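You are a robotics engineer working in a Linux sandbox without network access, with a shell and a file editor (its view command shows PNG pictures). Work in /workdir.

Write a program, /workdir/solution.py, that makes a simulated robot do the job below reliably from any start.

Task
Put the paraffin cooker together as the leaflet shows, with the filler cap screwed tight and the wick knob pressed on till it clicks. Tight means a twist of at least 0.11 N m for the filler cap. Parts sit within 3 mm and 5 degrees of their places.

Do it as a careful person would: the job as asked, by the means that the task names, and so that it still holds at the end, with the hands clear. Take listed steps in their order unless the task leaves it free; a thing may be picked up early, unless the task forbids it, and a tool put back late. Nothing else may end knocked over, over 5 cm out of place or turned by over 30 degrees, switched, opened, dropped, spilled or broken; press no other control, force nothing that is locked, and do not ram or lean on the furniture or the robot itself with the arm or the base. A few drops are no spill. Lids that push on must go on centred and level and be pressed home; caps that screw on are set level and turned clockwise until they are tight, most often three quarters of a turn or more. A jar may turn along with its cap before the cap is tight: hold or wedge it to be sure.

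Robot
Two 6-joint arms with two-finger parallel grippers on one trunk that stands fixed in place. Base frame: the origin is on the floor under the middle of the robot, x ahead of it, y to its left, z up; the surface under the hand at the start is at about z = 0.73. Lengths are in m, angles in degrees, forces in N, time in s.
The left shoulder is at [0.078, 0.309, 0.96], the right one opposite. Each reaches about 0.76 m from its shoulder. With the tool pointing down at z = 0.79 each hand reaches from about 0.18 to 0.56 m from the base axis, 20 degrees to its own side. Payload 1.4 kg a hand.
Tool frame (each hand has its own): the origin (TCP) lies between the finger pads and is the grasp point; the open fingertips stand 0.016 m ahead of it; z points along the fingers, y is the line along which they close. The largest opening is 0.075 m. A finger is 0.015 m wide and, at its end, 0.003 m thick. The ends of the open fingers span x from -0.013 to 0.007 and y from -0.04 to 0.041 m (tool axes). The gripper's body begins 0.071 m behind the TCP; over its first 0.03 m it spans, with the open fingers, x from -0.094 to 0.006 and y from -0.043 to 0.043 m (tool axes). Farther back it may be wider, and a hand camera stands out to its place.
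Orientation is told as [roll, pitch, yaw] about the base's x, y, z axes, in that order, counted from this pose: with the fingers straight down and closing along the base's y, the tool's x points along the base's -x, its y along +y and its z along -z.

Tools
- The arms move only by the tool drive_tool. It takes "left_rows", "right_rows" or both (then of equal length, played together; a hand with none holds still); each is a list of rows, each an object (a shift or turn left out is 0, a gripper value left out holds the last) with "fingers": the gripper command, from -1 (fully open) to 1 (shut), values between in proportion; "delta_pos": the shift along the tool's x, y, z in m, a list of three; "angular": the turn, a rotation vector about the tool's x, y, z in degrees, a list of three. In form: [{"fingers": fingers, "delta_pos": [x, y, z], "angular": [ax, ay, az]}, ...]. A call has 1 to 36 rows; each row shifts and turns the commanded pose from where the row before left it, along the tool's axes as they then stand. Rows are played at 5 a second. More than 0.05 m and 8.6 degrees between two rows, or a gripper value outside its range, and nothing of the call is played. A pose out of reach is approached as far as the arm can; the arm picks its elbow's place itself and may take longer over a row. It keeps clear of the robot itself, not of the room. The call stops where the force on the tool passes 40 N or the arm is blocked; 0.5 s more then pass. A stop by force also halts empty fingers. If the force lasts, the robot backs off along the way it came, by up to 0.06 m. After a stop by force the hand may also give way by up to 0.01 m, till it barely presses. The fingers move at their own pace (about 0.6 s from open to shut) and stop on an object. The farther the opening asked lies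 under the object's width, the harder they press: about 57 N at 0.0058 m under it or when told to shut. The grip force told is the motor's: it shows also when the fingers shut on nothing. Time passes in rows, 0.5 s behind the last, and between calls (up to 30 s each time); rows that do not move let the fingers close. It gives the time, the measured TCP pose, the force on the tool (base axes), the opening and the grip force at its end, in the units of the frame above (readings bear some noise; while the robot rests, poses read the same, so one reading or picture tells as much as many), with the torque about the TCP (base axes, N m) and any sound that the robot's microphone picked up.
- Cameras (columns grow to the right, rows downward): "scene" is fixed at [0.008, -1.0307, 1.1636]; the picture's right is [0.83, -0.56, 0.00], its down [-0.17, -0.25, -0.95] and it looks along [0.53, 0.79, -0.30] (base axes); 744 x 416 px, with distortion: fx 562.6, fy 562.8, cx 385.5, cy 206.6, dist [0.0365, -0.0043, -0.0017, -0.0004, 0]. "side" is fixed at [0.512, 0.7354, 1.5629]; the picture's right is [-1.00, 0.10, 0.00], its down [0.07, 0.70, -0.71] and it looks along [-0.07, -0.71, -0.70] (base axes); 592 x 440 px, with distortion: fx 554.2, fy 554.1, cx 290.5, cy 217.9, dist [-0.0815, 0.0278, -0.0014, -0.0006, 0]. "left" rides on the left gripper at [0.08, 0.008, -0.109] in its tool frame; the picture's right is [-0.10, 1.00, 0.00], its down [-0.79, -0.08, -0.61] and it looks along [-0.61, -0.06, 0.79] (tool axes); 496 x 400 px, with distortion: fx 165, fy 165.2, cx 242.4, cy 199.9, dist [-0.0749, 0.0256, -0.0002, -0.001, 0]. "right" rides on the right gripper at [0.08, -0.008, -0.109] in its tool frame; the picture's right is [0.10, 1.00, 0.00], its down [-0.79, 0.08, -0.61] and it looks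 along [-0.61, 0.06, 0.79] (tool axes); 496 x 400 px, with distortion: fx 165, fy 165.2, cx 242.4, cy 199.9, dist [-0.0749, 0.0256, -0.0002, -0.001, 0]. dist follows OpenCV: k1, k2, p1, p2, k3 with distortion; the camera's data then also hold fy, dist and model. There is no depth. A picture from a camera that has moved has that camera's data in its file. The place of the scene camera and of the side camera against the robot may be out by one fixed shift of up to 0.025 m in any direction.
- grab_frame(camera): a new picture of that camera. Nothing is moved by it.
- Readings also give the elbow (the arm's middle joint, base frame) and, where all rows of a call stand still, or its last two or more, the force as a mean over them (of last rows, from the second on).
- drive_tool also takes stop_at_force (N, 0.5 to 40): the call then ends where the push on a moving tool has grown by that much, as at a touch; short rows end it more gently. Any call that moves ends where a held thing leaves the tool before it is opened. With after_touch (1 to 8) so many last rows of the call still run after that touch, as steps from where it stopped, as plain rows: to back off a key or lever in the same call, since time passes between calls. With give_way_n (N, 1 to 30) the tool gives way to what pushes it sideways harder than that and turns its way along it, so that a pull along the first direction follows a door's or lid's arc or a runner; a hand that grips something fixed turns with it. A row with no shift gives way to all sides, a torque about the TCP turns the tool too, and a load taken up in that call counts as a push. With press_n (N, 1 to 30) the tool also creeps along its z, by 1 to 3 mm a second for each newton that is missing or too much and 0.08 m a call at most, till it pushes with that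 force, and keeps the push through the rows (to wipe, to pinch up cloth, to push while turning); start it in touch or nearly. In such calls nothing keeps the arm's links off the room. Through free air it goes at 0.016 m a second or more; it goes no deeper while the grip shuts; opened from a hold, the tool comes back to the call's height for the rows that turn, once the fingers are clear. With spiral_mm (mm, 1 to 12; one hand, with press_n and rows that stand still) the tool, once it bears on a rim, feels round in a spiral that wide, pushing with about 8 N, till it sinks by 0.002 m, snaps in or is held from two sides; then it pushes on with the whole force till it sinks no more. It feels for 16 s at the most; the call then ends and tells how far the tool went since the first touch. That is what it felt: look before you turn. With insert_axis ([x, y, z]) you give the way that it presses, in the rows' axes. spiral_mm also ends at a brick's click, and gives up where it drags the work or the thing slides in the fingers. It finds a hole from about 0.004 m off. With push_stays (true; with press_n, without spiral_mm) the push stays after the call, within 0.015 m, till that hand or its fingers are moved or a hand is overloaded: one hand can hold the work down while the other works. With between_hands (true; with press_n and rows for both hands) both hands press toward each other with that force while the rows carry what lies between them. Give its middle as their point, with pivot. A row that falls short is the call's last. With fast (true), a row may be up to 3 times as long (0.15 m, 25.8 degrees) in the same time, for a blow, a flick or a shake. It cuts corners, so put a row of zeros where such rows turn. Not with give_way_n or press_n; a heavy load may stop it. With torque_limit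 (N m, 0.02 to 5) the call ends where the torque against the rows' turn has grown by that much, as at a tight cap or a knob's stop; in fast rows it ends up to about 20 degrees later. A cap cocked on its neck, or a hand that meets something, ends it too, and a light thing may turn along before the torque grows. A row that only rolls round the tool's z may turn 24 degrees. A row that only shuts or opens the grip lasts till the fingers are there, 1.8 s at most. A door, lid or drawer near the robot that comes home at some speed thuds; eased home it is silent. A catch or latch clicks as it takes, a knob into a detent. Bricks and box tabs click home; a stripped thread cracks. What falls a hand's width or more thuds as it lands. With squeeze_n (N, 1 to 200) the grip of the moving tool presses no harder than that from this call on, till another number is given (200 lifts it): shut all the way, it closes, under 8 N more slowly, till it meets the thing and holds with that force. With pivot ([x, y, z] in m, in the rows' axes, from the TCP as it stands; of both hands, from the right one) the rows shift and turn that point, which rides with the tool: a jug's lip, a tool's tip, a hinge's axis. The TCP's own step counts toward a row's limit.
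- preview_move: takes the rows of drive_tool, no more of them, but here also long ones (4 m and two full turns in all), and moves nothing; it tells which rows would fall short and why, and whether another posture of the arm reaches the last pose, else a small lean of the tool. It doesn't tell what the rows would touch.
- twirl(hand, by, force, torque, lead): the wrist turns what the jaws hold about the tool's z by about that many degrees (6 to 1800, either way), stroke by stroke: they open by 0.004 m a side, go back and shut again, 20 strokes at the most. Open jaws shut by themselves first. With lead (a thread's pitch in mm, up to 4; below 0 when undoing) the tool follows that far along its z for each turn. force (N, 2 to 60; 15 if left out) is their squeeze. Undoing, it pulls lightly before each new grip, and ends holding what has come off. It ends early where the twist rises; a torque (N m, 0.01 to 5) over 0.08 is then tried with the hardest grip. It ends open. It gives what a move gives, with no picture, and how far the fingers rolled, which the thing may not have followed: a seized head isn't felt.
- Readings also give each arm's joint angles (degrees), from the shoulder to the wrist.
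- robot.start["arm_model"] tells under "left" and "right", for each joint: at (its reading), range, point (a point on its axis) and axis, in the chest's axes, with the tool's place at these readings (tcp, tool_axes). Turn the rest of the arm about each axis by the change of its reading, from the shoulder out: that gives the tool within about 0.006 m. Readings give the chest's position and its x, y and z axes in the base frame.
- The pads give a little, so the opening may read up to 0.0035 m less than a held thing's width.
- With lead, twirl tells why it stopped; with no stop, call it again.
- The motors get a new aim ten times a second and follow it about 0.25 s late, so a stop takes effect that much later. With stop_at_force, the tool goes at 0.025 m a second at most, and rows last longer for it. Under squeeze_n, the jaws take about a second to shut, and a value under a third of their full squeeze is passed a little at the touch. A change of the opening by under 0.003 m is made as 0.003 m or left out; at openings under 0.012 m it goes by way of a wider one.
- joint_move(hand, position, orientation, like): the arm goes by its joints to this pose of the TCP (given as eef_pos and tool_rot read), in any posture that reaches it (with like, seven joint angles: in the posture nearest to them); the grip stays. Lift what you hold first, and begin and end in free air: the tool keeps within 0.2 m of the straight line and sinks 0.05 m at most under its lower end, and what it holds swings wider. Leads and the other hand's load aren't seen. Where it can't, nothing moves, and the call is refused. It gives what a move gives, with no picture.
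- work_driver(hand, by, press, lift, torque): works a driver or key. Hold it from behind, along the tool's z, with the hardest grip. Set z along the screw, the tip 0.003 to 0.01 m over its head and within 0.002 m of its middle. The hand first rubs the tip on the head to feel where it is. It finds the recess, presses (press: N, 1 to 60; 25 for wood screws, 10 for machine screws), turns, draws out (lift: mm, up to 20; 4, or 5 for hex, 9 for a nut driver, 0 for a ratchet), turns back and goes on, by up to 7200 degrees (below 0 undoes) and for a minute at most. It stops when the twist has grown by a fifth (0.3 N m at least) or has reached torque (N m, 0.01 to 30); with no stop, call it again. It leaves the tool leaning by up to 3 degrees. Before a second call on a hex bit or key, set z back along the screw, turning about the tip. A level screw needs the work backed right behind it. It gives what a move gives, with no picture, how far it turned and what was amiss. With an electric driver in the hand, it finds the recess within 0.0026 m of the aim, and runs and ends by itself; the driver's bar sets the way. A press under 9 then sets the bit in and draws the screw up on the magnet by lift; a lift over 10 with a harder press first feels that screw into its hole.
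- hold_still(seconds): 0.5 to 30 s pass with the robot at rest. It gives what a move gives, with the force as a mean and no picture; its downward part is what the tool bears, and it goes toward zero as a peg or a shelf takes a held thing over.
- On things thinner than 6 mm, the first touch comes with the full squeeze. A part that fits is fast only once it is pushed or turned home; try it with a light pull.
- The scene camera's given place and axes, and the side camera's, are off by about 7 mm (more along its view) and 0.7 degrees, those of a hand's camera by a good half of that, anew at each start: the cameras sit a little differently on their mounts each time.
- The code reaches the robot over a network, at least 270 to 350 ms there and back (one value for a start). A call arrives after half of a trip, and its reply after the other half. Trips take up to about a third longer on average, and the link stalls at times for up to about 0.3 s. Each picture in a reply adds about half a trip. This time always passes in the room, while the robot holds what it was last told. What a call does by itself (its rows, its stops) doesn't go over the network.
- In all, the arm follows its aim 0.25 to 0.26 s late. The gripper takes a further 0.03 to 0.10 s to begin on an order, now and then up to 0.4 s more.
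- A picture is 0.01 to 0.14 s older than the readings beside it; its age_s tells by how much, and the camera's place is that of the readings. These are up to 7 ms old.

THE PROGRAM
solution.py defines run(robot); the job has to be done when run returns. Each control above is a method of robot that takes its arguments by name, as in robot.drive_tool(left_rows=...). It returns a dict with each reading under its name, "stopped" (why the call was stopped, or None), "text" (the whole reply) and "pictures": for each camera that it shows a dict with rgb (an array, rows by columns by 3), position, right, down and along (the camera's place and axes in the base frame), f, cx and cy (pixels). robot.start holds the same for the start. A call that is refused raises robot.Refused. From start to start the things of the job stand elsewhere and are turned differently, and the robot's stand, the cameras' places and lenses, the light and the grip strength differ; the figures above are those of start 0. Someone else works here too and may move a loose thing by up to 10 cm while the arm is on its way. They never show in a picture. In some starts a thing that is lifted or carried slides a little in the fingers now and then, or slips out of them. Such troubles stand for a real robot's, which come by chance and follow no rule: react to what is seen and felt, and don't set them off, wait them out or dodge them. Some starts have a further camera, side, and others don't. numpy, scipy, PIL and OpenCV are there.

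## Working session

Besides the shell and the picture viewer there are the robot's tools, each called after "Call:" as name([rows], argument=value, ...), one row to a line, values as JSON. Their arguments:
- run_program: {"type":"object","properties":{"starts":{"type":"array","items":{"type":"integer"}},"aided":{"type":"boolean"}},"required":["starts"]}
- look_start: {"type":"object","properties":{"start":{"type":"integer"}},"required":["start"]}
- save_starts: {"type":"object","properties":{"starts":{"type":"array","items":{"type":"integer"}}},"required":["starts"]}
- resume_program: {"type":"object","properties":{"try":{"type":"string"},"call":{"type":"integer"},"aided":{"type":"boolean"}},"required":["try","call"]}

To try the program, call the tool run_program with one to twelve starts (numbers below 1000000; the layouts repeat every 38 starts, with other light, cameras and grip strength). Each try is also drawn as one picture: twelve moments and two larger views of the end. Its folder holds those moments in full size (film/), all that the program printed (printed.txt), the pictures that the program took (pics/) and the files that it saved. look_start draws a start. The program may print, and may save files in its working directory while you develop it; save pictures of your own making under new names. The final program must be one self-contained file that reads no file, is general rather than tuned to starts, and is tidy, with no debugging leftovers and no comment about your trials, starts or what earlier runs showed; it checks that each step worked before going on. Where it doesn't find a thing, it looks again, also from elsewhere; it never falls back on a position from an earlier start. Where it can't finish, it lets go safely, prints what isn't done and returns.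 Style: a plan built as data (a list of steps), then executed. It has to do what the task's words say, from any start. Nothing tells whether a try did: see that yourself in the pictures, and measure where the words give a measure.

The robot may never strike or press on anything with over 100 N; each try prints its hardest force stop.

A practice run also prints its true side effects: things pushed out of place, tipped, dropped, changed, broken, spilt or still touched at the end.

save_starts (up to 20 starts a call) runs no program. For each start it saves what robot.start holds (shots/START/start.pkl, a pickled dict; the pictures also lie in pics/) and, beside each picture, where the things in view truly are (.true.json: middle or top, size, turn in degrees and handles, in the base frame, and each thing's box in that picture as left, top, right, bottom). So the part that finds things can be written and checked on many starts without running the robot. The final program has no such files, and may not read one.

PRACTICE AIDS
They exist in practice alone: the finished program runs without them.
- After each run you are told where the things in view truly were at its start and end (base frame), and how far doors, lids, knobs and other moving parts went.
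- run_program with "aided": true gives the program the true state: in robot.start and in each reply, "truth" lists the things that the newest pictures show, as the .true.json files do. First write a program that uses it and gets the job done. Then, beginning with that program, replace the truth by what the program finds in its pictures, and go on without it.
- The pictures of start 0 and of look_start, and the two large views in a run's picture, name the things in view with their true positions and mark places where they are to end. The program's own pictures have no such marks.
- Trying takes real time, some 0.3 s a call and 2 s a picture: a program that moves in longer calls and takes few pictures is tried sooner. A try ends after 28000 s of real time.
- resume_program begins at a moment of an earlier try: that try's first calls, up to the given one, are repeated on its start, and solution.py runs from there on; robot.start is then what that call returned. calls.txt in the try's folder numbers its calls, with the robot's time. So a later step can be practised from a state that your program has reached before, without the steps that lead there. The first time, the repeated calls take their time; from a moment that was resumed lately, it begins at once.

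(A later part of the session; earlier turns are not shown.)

```bash
cd /workdir; ls -la . src runs; wc -l src/*.py *.py
```

```text
.:
total 108
drwxr-xr-x  8 agent agent 4096 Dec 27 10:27 .
drwxr-xr-x 22 root  root  4096 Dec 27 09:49 ..
-rw-r--r--  1 agent agent 4222 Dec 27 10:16 ba.py
-rw-r--r--  1 agent agent 1472 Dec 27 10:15 dev.py
-rw-r--r--  1 agent agent 6090 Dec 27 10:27 dev2.py
-rw-r--r--  1 agent agent  836 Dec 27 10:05 mont.py
drwxr-xr-x  2 agent agent 4096 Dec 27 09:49 pics
-rw-r--r--  1 agent agent  883 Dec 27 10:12 rect.py
drwxr-xr-x  7 agent agent 4096 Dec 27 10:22 runs
drwxr-xr-x 40 agent agent 4096 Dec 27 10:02 shots
-rw-r--r--  1 agent agent 5274 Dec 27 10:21 solution.py
drwxr-xr-x  2 agent agent 4096 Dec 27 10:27 src
drwxr-xr-x  3 agent agent 4096 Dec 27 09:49 start0
-rw-r--r--  1 agent agent  715 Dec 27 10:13 t1.py
-rw-r--r--  1 agent agent 1868 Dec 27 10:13 t2.py
-rw-r--r--  1 agent agent 1056 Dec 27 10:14 t3.py
-rw-r--r--  1 agent agent  460 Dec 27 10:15 t4.py
-rw-r--r--  1 agent agent 2372 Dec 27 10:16 t5.py
-rw-r--r--  1 agent agent  608 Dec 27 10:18 t6.py
-rw-r--r--  1 agent agent 2862 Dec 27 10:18 t7.py
-rw-r--r--  1 agent agent  528 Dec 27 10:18 t8.py
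-rw-r--r--  1 agent agent 1172 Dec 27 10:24 t9.py
-rw-r--r--  1 agent agent  845 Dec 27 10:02 tools_layout.py
drwxr-xr-x  2 agent agent 4096 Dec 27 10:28 v

runs:
total 28
drwxr-xr-x 7 agent agent 4096 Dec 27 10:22 .
drwxr-xr-x 8 agent agent 4096 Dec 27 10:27 ..
drwxr-xr-x 4 agent agent 4096 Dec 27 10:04 003_start0
drwxr-xr-x 4 agent agent 4096 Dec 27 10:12 004_start2
drwxr-xr-x 4 agent agent 4096 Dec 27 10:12 004_start36
drwxr-xr-x 4 agent agent 4096 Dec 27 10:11 004_start4
drwxr-xr-x 4 agent agent 4096 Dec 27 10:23 005_start0

src:
total 60
drwxr-xr-x 2 agent agent  4096 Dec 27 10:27 .
drwxr-xr-x 8 agent agent  4096 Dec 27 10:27 ..
-rw-r--r-- 1 agent agent  4366 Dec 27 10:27 arm.py
-rw-r--r-- 1 agent agent  1698 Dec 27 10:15 geom.py
-rw-r--r-- 1 agent agent   797 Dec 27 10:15 hand.py
-rw-r--r-- 1 agent agent  3903 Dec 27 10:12 kin0.py
-rw-r--r-- 1 agent agent  5588 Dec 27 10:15 shape.py
-rw-r--r-- 1 agent agent  1396 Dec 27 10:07 t_cal.py
-rw-r--r-- 1 agent agent  1371 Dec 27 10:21 t_ctl.py
-rw-r--r-- 1 agent agent 11420 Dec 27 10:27 track.py
-rw-r--r-- 1 agent agent  3380 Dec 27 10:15 view.py
   90 src/arm.py
   77 src/geom.py
   18 src/hand.py
   75 src/kin0.py
  108 src/shape.py
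   28 src/t_cal.py
   28 src/t_ctl.py
  256 src/track.py
   75 src/view.py
   79 ba.py
   26 dev.py
   82 dev2.py
   18 mont.py
   14 rect.py
  103 solution.py
   11 t1.py
   28 t2.py
   14 t3.py
    8 t4.py
   36 t5.py
   11 t6.py
   45 t7.py
    9 t8.py
   20 t9.py
   12 tools_layout.py
 1271 total
```

```bash
cd /workdir; cat src/geom.py src/shape.py src/view.py src/hand.py
```

```text
"""Assembles a paraffin cooker with two arms, steering by the hand cameras."""
import cv2
import numpy as np
from scipy.spatial import ConvexHull

# --------------------------------------------------------------------------- geometry

DEG = np.pi / 180
MM = 1e-3
TABLE = 0.73
UP = np.array([0.0, 0.0, 1.0])


def rot_x(a):
    c, s = np.cos(a), np.sin(a)
    return np.array([[1, 0, 0], [0, c, -s], [0, s, c]])


def rot_y(a):
    c, s = np.cos(a), np.sin(a)
    return np.array([[c, 0, s], [0, 1, 0], [-s, 0, c]])


def rot_z(a):
    c, s = np.cos(a), np.sin(a)
    return np.array([[c, -s, 0], [s, c, 0], [0, 0, 1]])


def rot_of(vector):
    return cv2.Rodrigues(np.array(vector, float))[0]


def vector_of(R):
    v = np.array([R[2, 1] - R[1, 2], R[0, 2] - R[2, 0], R[1, 0] - R[0, 1]]) / 2
    s, c = np.linalg.norm(v), (np.trace(R) - 1) / 2
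    if s < 1e-6:
        return v if c > 0 else cv2.Rodrigues(np.array(R, float))[0].ravel()
    return v / s * np.arctan2(s, c)


def frame(p=(0, 0, 0), R=None):
    T = np.eye(4)
    T[:3, 3] = p
    if R is not None:
        T[:3, :3] = R
    return T


def inverse(T):
    return frame(-T[:3, :3].T @ T[:3, 3], T[:3, :3].T)


def apply(T, points):
    return np.asarray(points, float) @ T[:3, :3].T + T[:3, 3]


def nudge(x):
    """The frame for a shift x[:3] and a turn x[3:]."""
    return frame(x[:3], rot_of(x[3:]))


def shifted(T, by):
    return frame(T[:3, 3] + by, T[:3, :3])


def unit(v):
    return v / (np.linalg.norm(v, axis=-1, keepdims=True) + 1e-12)


def wrap(a, period=2 * np.pi):
    return (a + period / 2) % period - period / 2


def angle_between(a, b):
    return np.arctan2(np.linalg.norm(np.cross(a, b)), np.dot(a, b))


# --------------------------------------------------------------------------- shapes

# Colour directions along which a material stands out from what lies behind it.
ANY, GREEN, RED, DARK, LIGHT, BRASS = range(6)
TINTS = np.array([[0, 0, 0], [-1.0, 0.9, 0.1], [0.7, -1.0, 0.0], [-0.58, -0.58, -0.58],
                  [0.58, 0.58, 0.58], [0.6, 0.3, -1.0]])


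class Lathe:
    """A solid of revolution about an upright axis through `at`.

    The profile (r, z in mm) runs from the bottom outward, up and back in. `marks` has a letter
    for each corner: 's' is an edge where it is on the outline, 'c' is one wherever it is seen,
    '.' is none. A capital makes the outline of the face that follows an edge too, as does '|'.
    """

    def __init__(self, profile, marks, tint=ANY, at=(0, 0)):
        self.rz = np.array(profile, float) * MM
        self.marks, self.tint = marks, tint
        self.at = np.array([at[0], at[1], 0.0]) * MM
        step = np.diff(self.rz, axis=0)
        self.normals = unit(np.c_[step[:, 1], -step[:, 0]])

    def edges(self, eye, spacing):
        """Points, tangents, outward directions and tints of the edges for an eye."""
        e, out = eye - self.at, []
        far, bearing = np.hypot(e[0], e[1]), np.arctan2(e[1], e[0])
        last = len(self.normals) - 1
        for i, ((r, z), mark) in enumerate(zip(self.rz, self.marks)):
            n0, n1 = self.normals[max(i - 1, 0)], self.normals[min(i, last)]
            if mark in 'sScC':
                count = int(np.clip(2 * np.pi * r / spacing, 14, 110))
                a = (np.arange(count) + 0.5) * 2 * np.pi / count
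                radial = np.c_[np.cos(a), np.sin(a), 0 * a]
                dr, dz = radial @ e - r, e[2] - z
                outline = (n0[0] * dr + n0[1] * dz > 0) != (n1[0] * dr + n1[1] * dz > 0)
                keep = outline | (mark in 'cC')
                n = unit(n0 + n1)
                out.append(np.c_[self.at + radial * r + UP * z, -np.sin(a), np.cos(a), 0 * a,
                                 radial * n[0] + UP * n[1], outline * self.tint][keep])
            if mark in 'SC|' and i <= last and abs(n1[0]) > 0.2:
                cosine = (r - n1[1] * (e[2] - z) / n1[0]) / max(far, 1e-9)
                if abs(cosine) < 0.98:
                    r1, z1 = self.rz[i + 1]
                    count = int(np.clip(np.hypot(r1 - r, z1 - z) / spacing, 2, 30))
                    t = ((np.arange(count) + 0.5) / count)[:, None]
                    for a in (bearing + np.arccos(cosine), bearing - np.arccos(cosine)):
                        radial = np.array([np.cos(a), np.sin(a), 0])
                        start, run = self.at + radial * r + UP * z, radial * (r1 - r) + UP * (z1 - z)
                        rest = np.r_[unit(run), radial * n1[0] + UP * n1[1], self.tint]
                        out.append(np.c_[start + t * run, np.tile(rest, (count, 1))])
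        return out

    def first_hit(self, start, run):
        """For each ray start + t * run, the least t > 0 at which it meets the solid."""
        p = start - self.at
        (r0, z0), (dr, dz) = self.rz[:-1].T, np.diff(self.rz, axis=0).T
        dz = np.where(np.abs(dz) < 2e-5, 2e-5, dz)
        k0, k1 = dz * r0 + dr * (p[:, 2:] - z0), dr * run[:, 2:]
        a = dz ** 2 * (run[:, :2] ** 2).sum(1)[:, None] - k1 ** 2
        b = dz ** 2 * (p[:, :2] * run[:, :2]).sum(1)[:, None] - k0 * k1
        c = dz ** 2 * (p[:, :2] ** 2).sum(1)[:, None] - k0 ** 2
        best = np.full(len(p), np.inf)
        with np.errstate(invalid='ignore', divide='ignore'):
            root = np.sqrt(b * b - a * c)
            for t in ((-b - root) / a, (-b + root) / a):
                s = (p[:, 2:] + t * run[:, 2:] - z0) / dz
                best = np.minimum(best, np.where((t > 0) & (s >= 0) & (s <= 1), t, np.inf).min(1))
        return best


class Block:
    """A convex solid, given by its corners in mm; `lines` are pairs of corners that show as edges."""

    def __init__(self, corners, lines=(), tint=ANY):
        self.corners = np.array(corners, float) * MM
        self.planes = np.unique(ConvexHull(self.corners).equations.round(7), axis=0)
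        self.lines, self.tint = lines, tint

    def edges(self, eye, spacing):
        out = []
        for i, j in self.lines:
            a, b = self.corners[i], self.corners[j]
            faces = self.planes[np.abs(self.planes @ np.r_[(a + b) / 2, 1]) < 1e-5]
            facing = faces @ np.r_[eye, 1] > 0
            if facing.any() and not facing.all():
                count = int(np.clip(np.linalg.norm(b - a) / spacing, 2, 30))
                t = ((np.arange(count) + 0.5) / count)[:, None]
                rest = np.r_[unit(b - a), unit(faces[:, :3].sum(0)), self.tint]
                out.append(np.c_[a + t * (b - a), np.tile(rest, (count, 1))])
        return out

    def first_hit(self, start, run, grow=0.0):
        height = start @ self.planes[:, :3].T + self.planes[:, 3] - grow
        slope = run @ self.planes[:, :3].T
        t = -height / np.where(np.abs(slope) < 1e-12, 1e-12, slope)
        enter = np.maximum(np.where(slope < 0, t, -np.inf).max(1), 0)
        leave = np.where(slope >= 0, t, np.inf).min(1)
        return np.where(enter < leave, enter, np.inf)


def box(low, high, turn=0.0, tint=ANY, shows=True):
    corners = np.array([(x, y, z) for x in (low[0], high[0]) for y in (low[1], high[1])
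                        for z in (low[2], high[2])], float)
    lines = [(i, i | bit) for i in range(8) for bit in (1, 2, 4) if not i & bit]
    return Block(corners @ rot_z(turn).T, lines if shows else (), tint)


# --------------------------------------------------------------------------- pictures

class Picture:
    """One camera picture with its lens; points are given in the camera's frame."""

    def __init__(self, data):
        self.rgb = np.asarray(data['rgb'], np.float32)
        self.smooth = cv2.GaussianBlur(self.rgb, (0, 0), 0.6)
        self.focal = np.array([data['f'], data.get('fy', data['f'])], float)
        self.centre = np.array([data['cx'], data['cy']], float)
        self.dist = np.array(data.get('dist', [0] * 5), float)
        u, _, vt = np.linalg.svd(np.array([data['right'], data['down'], data['along']], float).T)
        self.told = frame(data['position'], u @ vt)

    def project(self, X):
        z = np.maximum(X[..., 2], 1e-3)
        x, y = X[..., 0] / z, X[..., 1] / z
        k1, k2, p1, p2, k3 = self.dist
        r = x * x + y * y
        q = np.minimum(r, 4.5)
        k = 1 + q * (k1 + q * (k2 + q * k3))
        return np.stack([x * k + 2 * p1 * x * y + p2 * (r + 2 * x * x),
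                         y * k + p1 * (r + 2 * y * y) + 2 * p2 * x * y], -1) * self.focal + self.centre

    def inside(self, uv, margin=4):
        rows, columns = self.rgb.shape[:2]
        return ((uv >= margin) & (uv < [columns - 1 - margin, rows - 1 - margin])).all(-1)

    def sample(self, uv):
        flat = uv.reshape(-1, 2).astype(np.float32)
        count = len(flat)
        flat = np.r_[flat, np.zeros((-count % 512 or 512, 2), np.float32)].reshape(-1, 512, 2)
        values = cv2.remap(self.smooth, flat, None, cv2.INTER_LINEAR, borderMode=cv2.BORDER_REPLICATE)
        return values.reshape(-1, 3)[:count].reshape(uv.shape[:-1] + (3,))

    def across(self, X, tangent, outward):
        """Picture places of edge points and the edges' outward normals there."""
        uv = self.project(X)
        t = unit(self.project(X + 1e-4 * tangent) - uv)
        n = np.stack([t[..., 1], -t[..., 0]], -1)
        side = ((self.project(X + 1e-4 * outward) - uv) * n).sum(-1, keepdims=True)
        return uv, np.where(side < 0, -n, n)

    def contrast(self, uv, normal, tint, offsets):
        """How strong an edge of the right colour is at each offset along the normals."""
        steps = np.r_[offsets[0] - 0.5, offsets, offsets[-1] + 0.5]
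        places = uv[:, None] + normal[:, None] * steps[:, None]
        along = 0.8 * np.c_[-normal[:, 1], normal[:, 0]][:, None]
        values = (self.sample(places + along) + self.sample(places - along)) / 2
        return edge_strength(values[:, :-2] - values[:, 2:], tint[:, None])


def edge_strength(step, tint):
    """The part of a colour step (inside less outside) that speaks for an edge of this tint."""
    return np.where(tint == ANY, np.linalg.norm(step, axis=-1), (step * TINTS[tint]).sum(-1) * 1.5)


def hidden(solids, points, eye):
    """Which points the solids hide from the eye; all in the solids' frame."""
    run = eye - points
    out = np.zeros(len(points), bool)
    for solid in solids:
        out |= solid.first_hit(points, run) < 1
    return out


def edge_points(solids, eye, spacing):
    """The edge points of a shape that the shape itself leaves in view."""
    rows = [r for solid in solids for r in solid.edges(eye, spacing)]
    if not rows:
        return np.zeros((0, 10))
    E = np.concatenate(rows)
    return E[~hidden(solids, E[:, :3] + 0.4 * MM * E[:, 6:9], eye)]


# --------------------------------------------------------------------------- the hand's shape

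# Cuts through a finger, in mm in the tool frame: z, least x, greatest x, thickness.
FINGER = [(16, -8, 5, 3), (0, -20, 6.5, 7.5), (-20, -36, 9, 17), (-40, -57, 12, 26),
          (-59, -92, 15, 28), (-71, -92, 15, 28)]


def hand_blocks(opening):
    """Convex pieces of the gripper in the tool frame."""
    blocks = [box((-94, -45, -101), (8, 45, -60), shows=False),
              box((-80, -31, -230), (-13, 31, -101), shows=False)]
    for side in (-1, 1):
        for pair in zip(FINGER, FINGER[1:]):
            blocks.append(Block([(x, side * (opening / MM / 2 + y), z) for z, x0, x1, thick in pair
                                 for x in (x0, x1) for y in (0, thick)]))
    return blocks
```

```bash
cd /workdir; cat src/arm.py src/track.py
```

```text
# --------------------------------------------------------------------------- the arms

UPPER, FORE, LINK, NOSE, OFFSET, BEND = 0.264, 0.2523, 0.074, 0.1664, 0.044, 13.76 * DEG
DOWN = np.diag([-1.0, 1.0, -1.0])
LOWEST = np.array([-140, -80, 19, -87, -85, -116]) * DEG
HIGHEST = np.array([140, 115, 172, 87, 85, 116]) * DEG


def attitude(yaw, lean):
    """The tool's axes, fingers closing on a level line and leaning away from the camera."""
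    return rot_z(yaw) @ rot_y(-lean) @ DOWN


class Arm:
    """Kinematics of one arm, and its errors as the tracker has estimated them.

    `errors` holds the joints' offsets (6), the base's shift and turn (6), the give of four joints
    under their load (4), the camera's seat (6) and what is left over in the present pose (6).
    """

    SPREAD = np.r_[np.array([1.5, 1.2, 1.2, 2.5, 2.0, 1.5]) * DEG, 0.008, 0.008, 0.004,
                   np.array([0.7, 1.0, 1.2]) * DEG, np.array([0.1, 0.2, 0.5, 0.3]) * DEG,
                   0.002, 0.002, 0.006, np.full(3, 0.6 * DEG), np.full(3, 0.0006), np.full(3, 0.2 * DEG)]
    SEAT, REST = slice(16, 22), slice(22, 28)

    def __init__(self, name):
        self.name = name
        self.side = 1 if name == 'left' else -1
        self.base = np.array([0.06, 0.3 * self.side, 0.96])
        self.errors = np.zeros(28)
        self.errors[12:16] = np.array([0.03, 0.12, 0.5, 0.3]) * DEG
        self.slots = self.mount = self.reading = self.seen_at = None
        self.opening = 0.075

    def chain(self, q):
        """The tool's frame and the places of shoulder, elbow and the two wrist joints."""
        A = rot_z(q[0])
        joints = [self.base + 0.02 * A[:, 0]]
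        for a, length in ((q[1], UPPER), (q[1] + q[2] - BEND, FORE), (q[1] + q[2] + q[3], LINK)):
            joints.append(joints[-1] + length * (np.sin(a) * A[:, 0] + np.cos(a) * UP))
        R = A @ rot_y(q[1] + q[2] + q[3] - np.pi) @ rot_x(q[4]) @ DOWN @ rot_z(q[5])
        return frame(joints[-1] + NOSE * R[:, 2] + OFFSET * R[:, 0], R), np.array(joints)

    def solve(self, T):
        """Joint angles for a tool frame, and their least room to a limit (below 0: out of reach)."""
        R = T[:3, :3]
        w = T[:3, 3] - NOSE * R[:, 2] - OFFSET * R[:, 0] - self.base
        bearing = np.arctan2(w[1], w[0])
        local = rot_z(-bearing) @ R
        sway = np.arcsin(np.clip(local[1, 2], -1, 1))
        pitch = np.arctan2(local[0, 2], local[2, 2]) % (2 * np.pi)
        M = (rot_y(pitch - np.pi) @ rot_x(sway) @ DOWN).T @ local
        r, z = np.hypot(w[0], w[1]) - 0.02 - LINK * np.sin(pitch), w[2] - LINK * np.cos(pitch)
        cosine = (r * r + z * z - UPPER ** 2 - FORE ** 2) / (2 * UPPER * FORE)
        fold = np.arccos(np.clip(cosine, -1, 1))
        lift = np.arctan2(r, z) - np.arctan2(FORE * np.sin(fold), UPPER + FORE * np.cos(fold))
        q = np.array([bearing, lift, fold + BEND, pitch - lift - fold - BEND, sway, np.arctan2(M[1, 0], M[0, 0])])
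        return q, min((q - LOWEST).min(), (HIGHEST - q).min()) - max(abs(cosine) - 1, 0)

    def actual(self, reading, errors=None):
        """Where the tool truly is when it reads so."""
        e = self.errors if errors is None else errors
        q = self.solve(reading)[0]
        tool, joints = self.chain(q)
        centres = np.r_[(joints[:-1] + joints[1:]) / 2, [joints[3], apply(tool, (-0.04, 0, -0.09))]]
        weights = -9.81 * np.array([1.5, 1.0, 0.45, 0.4, 0.7])[:, None] * UP
        across = rot_z(q[0])[:, 1]
        axes = (across, across, across, rot_z(q[0]) @ rot_y(q[1] + q[2] + q[3] - np.pi)[:, 0])
        load = np.array([np.cross(centres[j:] - joints[j], weights[j:]).sum(0) @ axes[j] for j in range(4)])
        bent = q + e[:6] + np.r_[0, e[12:16] * (load - [8.0, 5.0, 0.4, 0.0]), 0]
        base = frame(self.base) @ nudge(e[6:12]) @ frame(-self.base)
        return base @ self.chain(bent)[0] @ inverse(tool) @ reading @ nudge(e[self.REST])

    def reading_for(self, T):
        """What the tool has to read in order to be truly at T."""
        reading = T
        for _ in range(3):
            reading = reading @ inverse(self.actual(reading)) @ T
        return reading

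    @property
    def tool(self):
        return self.actual(self.reading)

    @property
    def eye(self):
        """The camera's frame in the tool's."""
        return self.mount @ nudge(self.errors[self.SEAT])


# --------------------------------------------------------------------------- tracking

def adjoint(T):
    R, (x, y, z) = T[:3, :3], T[:3, 3]
    return np.block([[R, np.array([[0, -z, y], [z, 0, -x], [-y, x, 0]]) @ R], [np.zeros((3, 3)), R]])


def twist(T):
    return np.r_[T[:3, 3], vector_of(T[:3, :3])]


def spread_of(sideways, upward, tilt, turn):
    """Standard deviations of a pose, from mm and degrees."""
    return np.array([sideways * MM, sideways * MM, upward * MM, tilt * DEG, tilt * DEG, turn * DEG])


class Thing:
    """A rigid thing; its pose is told in its parent: an arm's tool, another thing, or the base."""

    def __init__(self, name, kind):
        self.name, self.kind = name, kind
        self.parent = self.pose = self.slots = None

    @property
    def world(self):
        if self.parent is None:
            return self.pose
        return (self.parent.tool if isinstance(self.parent, Arm) else self.parent.world) @ self.pose

    @property
    def place(self):
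        return self.world[:3, 3]


class Shot:
    """A hand camera's picture with the readings that go with it."""

    def __init__(self, arm, data):
        self.arm, self.picture = arm, Picture(data)
        self.reading, self.opening = arm.reading, arm.opening
        self.blocks = hand_blocks(arm.opening)
        if arm.mount is None:
            arm.mount = inverse(arm.reading) @ self.picture.told

    @property
    def camera(self):
        return self.arm.actual(self.reading) @ self.arm.eye

    def blocked(self, X, grow=0.003):
        """Which points (camera frame) are out of the picture or behind the gripper."""
        out = ~self.picture.inside(self.picture.project(X), 5) | (X[:, 2] < 0.42 * np.linalg.norm(X, axis=1))
        eye = self.arm.eye
        points = apply(eye, X)
        near = np.flatnonzero(~out & (points[:, 0] - eye[0, 3] < -0.45 * (points[:, 2] - eye[2, 3])))
        for block in self.blocks if len(near) else ():
            out[near] |= block.first_hit(points[near], eye[:3, 3] - points[near], grow) < 1
        return out


class Fit:
    """How a shape's edges sit in one picture: a correction to its pose, and how well they agree."""

    def __init__(self, shift, information=None, pull=None, quality=0.0, count=0):
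        self.shift, self.information, self.pull = shift, information, pull
        self.quality, self.count = quality, count


def edge_offsets(picture, uv, normal, tint, width):
    """How far along its normal each edge point finds its edge, and how surely."""
    reach = max(2, round(2.5 * width))
    offsets = np.arange(-reach, reach + 0.01, 0.5)
    strength = picture.contrast(uv, normal, tint, offsets)
    a, b, c = strength[:, :-2], strength[:, 1:-1], strength[:, 2:]
    peak = np.where((b > a) & (b >= c) & (b > 5), b, 0)
    place = offsets[1:-1] + np.clip(0.25 * (a - c) / np.minimum(a - 2 * b + c, -1e-6), -0.3, 0.3)
    weight = peak / (peak + 15) * np.exp(-place ** 2 / (2 * width ** 2)) * peak / (peak.max(1, keepdims=True) + 1e-6)
    total = weight.sum(1)
    return (weight * place).sum(1) / (total + 1e-9), total / (total + 0.25)


def fit_edges(picture, pose, points_for, prior, middle):
    """Moves a pose (camera frame) onto the picture's edges, as far as its covariance allows."""
    def in_picture(E, T):
        X = apply(T, E[:, :3])
        uv, normal = picture.across(X, E[:, 3:6] @ T[:3, :3].T, E[:, 6:9] @ T[:3, :3].T)
        return X, uv, normal

    def motion(P, T):
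        ways = np.concatenate([np.tile(np.eye(3), (len(P), 1, 1)), np.cross(np.eye(3)[None], P[:, None])], 1)
        X = apply(T, P)
        return (picture.project(X[:, None] + 1e-5 * ways @ T[:3, :3].T) - picture.project(X)[:, None]) / 1e-5

    shift = np.zeros(6)
    E = points_for(pose)
    if len(E) < 10:
        return Fit(shift, count=len(E))
    G = motion(np.array([middle]), pose)[0].T
    wander = G @ prior @ G.T
    sigma = np.sqrt(np.linalg.eigvalsh(wander)[1])
    left = prior
    if sigma > 0.9:
        steps = np.arange(-1, 1.01, 1 / np.clip(np.ceil(3.5 * sigma), 4, 24)) * min(3.5 * sigma, 36)
        moves = np.stack(np.meshgrid(steps, steps), -1).reshape(-1, 2)
        some = E[::len(E) // 120 + 1]
        _, uv, normal = in_picture(some, pose)
        at = uv + moves[:, None]
        strength = edge_strength(picture.sample(at - 1.3 * normal) - picture.sample(at + 1.3 * normal),
                                 some[None, :, 9].astype(int))
        cost = (moves @ np.linalg.inv(wander + np.eye(2)) * moves).sum(1)
        gain = prior @ G.T @ np.linalg.inv(wander + 0.05 * np.eye(2))
        shift = gain @ moves[np.argmax((strength / (np.abs(strength) + 25)).mean(1) - 0.006 * cost)]
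        left = prior - gain @ G @ prior
    ways = motion(E[:, :3], pose)
    width = np.clip(np.sqrt(np.einsum('nik,ij,njk->n', ways, left, ways).mean()), 1.3, 4.0)
    stiffness = np.linalg.inv(prior)
    widths = np.r_[np.geomspace(width, 0.8, int(4 + 2 * width)), 0.8, 0.8]
    for i, width in enumerate(widths):
        T = pose @ nudge(shift)
        if i % 4 == 0:
            E = points_for(T)
            if len(E) < 10:
                return Fit(shift, count=len(E))
        _, uv, normal = in_picture(E, T)
        offset, weight = edge_offsets(picture, uv, normal, E[:, 9].astype(int), width)
        # Blur swells or shrinks an outline as a whole, so that is fitted along with the pose.
        J = np.c_[(motion(E[:, :3], T) * normal[:, None]).sum(-1), np.ones(len(E))]
        H, g = J.T @ (J * weight[:, None]), J.T @ (weight * offset)
        swell = H[6, 6] + 1 / 0.15 ** 2
        information = H[:6, :6] - np.outer(H[:6, 6], H[:6, 6]) / swell
        pull = g[:6] - H[:6, 6] * g[6] / swell + information @ shift
        shift = np.linalg.solve(information + stiffness, pull)
    return Fit(shift, information, pull, weight.mean(), len(E))


class Tracker:
    """A Kalman filter over the arms' errors and the poses of the things."""

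    def __init__(self, arms, things):
        self.arms, self.things = arms, things
        used = 0
        for item in [*arms, *things]:
            size = 28 if isinstance(item, Arm) else 6
            item.slots = slice(used, used + size)
            used += size
        self.cov = np.zeros((used, used))
        for arm in arms:
            self.reset(arm.slots, Arm.SPREAD)

    def reset(self, slots, spread):
        self.cov[slots, :] = 0
        self.cov[:, slots] = 0
        self.cov[slots, slots] = np.diag(spread ** 2)

    def put(self, thing, parent, pose, spread):
        thing.parent, thing.pose = parent, pose
        self.reset(thing.slots, spread)

    def loosen(self, thing, spread, about=(0, 0, 0)):
        A = adjoint(frame(about))
        self.cov[thing.slots, thing.slots] += A @ np.diag(spread ** 2) @ A.T

    def known(self):
        return [thing for thing in self.things if thing.pose is not None]

    def arrive(self, arm):
        """Forgets the arm's leftover error, the more the farther it has moved."""
        if arm.seen_at is not None:
            moved = twist(inverse(arm.seen_at) @ arm.reading)
            keep = np.exp(-np.linalg.norm(moved[:3]) / 0.12 - np.linalg.norm(moved[3:]) / 0.4) * 0.97
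            rest = slice(arm.slots.stop - 6, arm.slots.stop)
            arm.errors[Arm.REST] *= keep
            self.cov[rest, :] *= keep
            self.cov[:, rest] *= keep
            self.cov[rest, rest] += np.diag(Arm.SPREAD[Arm.REST] ** 2) * (1 - keep ** 2)
        arm.seen_at = arm.reading

    def sensitivity(self, item):
        """How the state moves a tool or a thing, in its own frame."""
        J = np.zeros((6, len(self.cov)))
        if isinstance(item, Arm):
            back = inverse(item.tool)
            for k in range(16):
                errors = item.errors.copy()
                errors[k] += 1e-5
                J[:, item.slots.start + k] = twist(back @ item.actual(item.reading, errors)) / 1e-5
            J[:, item.slots.stop - 6:item.slots.stop] = np.eye(6)
            return J
        if item.parent is not None:
            J += adjoint(inverse(item.pose)) @ self.sensitivity(item.parent)
        J[:, item.slots] += np.eye(6)
        return J

    def correct(self, J, information, pull):
        """Takes in a measurement of J @ state, given by its information and information * value."""
        PJ = self.cov @ J.T
        gain = PJ @ np.linalg.inv(np.eye(len(J)) + information @ J @ PJ)
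        step = gain @ pull
        self.cov = self.cov - gain @ information @ PJ.T
        self.cov = (self.cov + self.cov.T) / 2
        for arm in self.arms:
            arm.errors = arm.errors + step[arm.slots]
        for thing in self.known():
            thing.pose = thing.pose @ nudge(step[thing.slots])

    def reparent(self, thing, parent):
        """Leaves a thing where it is but lets it go with another parent from now on."""
        world, J = thing.world, self.sensitivity(thing)
        thing.parent, thing.pose = parent, np.eye(4)
        thing.pose = inverse(thing.world) @ world
        if parent is not None:
            J -= adjoint(inverse(thing.pose)) @ self.sensitivity(parent)
        A = np.eye(len(self.cov))
        A[thing.slots] = J
        self.cov = A @ self.cov @ A.T

    def covered(self, camera, X, but):
        """Which points (camera frame) lie behind other things."""
        out = np.zeros(len(X), bool)
        for other in self.known():
            if other is not but:
                T = inverse(other.world) @ camera
                points, eye = apply(T, X), T[:3, 3]
                run = eye - points
                t = np.clip(((other.kind.middle - points) * run).sum(1) / (run * run).sum(1), 0, 1)
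                near = np.linalg.norm(points + t[:, None] * run - other.kind.middle, axis=1) < other.kind.size
                if near.any():
                    out[near] |= hidden(other.kind.solids, points[near] + 0.003 * run[near], eye)
        return out

    def points_in_view(self, shot, thing, pose, camera):
        eye = inverse(pose)[:3, 3]
        E = edge_points(thing.kind.solids, eye, 2.5 * np.linalg.norm(eye - thing.kind.middle) / shot.picture.focal[0])
        E = E[~shot.blocked(apply(pose, E[:, :3]), 0.001 if thing.parent is shot.arm else 0.003)]
        return E[~self.covered(camera, apply(pose, E[:, :3] + 0.4 * MM * E[:, 6:9]), thing)]

    def measure(self, shot, thing, slack=None):
        """Fits a thing to a picture without changing the state."""
        arm, camera = shot.arm, shot.camera
        pose = inverse(camera) @ thing.world
        seen = adjoint(inverse(arm.eye)) @ self.sensitivity(arm)
        seen[:, arm.slots.start + 16:arm.slots.start + 22] += np.eye(6)
        J = self.sensitivity(thing) - adjoint(inverse(pose)) @ seen
        A = adjoint(frame(thing.kind.middle))
        floor = A @ np.diag(spread_of(0.12, 0.2, 0.15, 0.15) ** 2) @ A.T
        prior = J @ self.cov @ J.T + floor + (0 if slack is None else A @ np.diag(slack ** 2) @ A.T)
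        fit = fit_edges(shot.picture, pose, lambda T: self.points_in_view(shot, thing, T, camera),
                        prior, thing.kind.middle)
        fit.J, fit.floor = J, floor
        fit.surprise = np.sqrt(fit.shift @ np.linalg.solve(prior, fit.shift))
        return fit

    def accept(self, fit):
        blunt = np.linalg.inv(np.eye(6) + fit.information @ fit.floor)
        self.correct(fit.J, blunt @ fit.information, blunt @ fit.pull)
```

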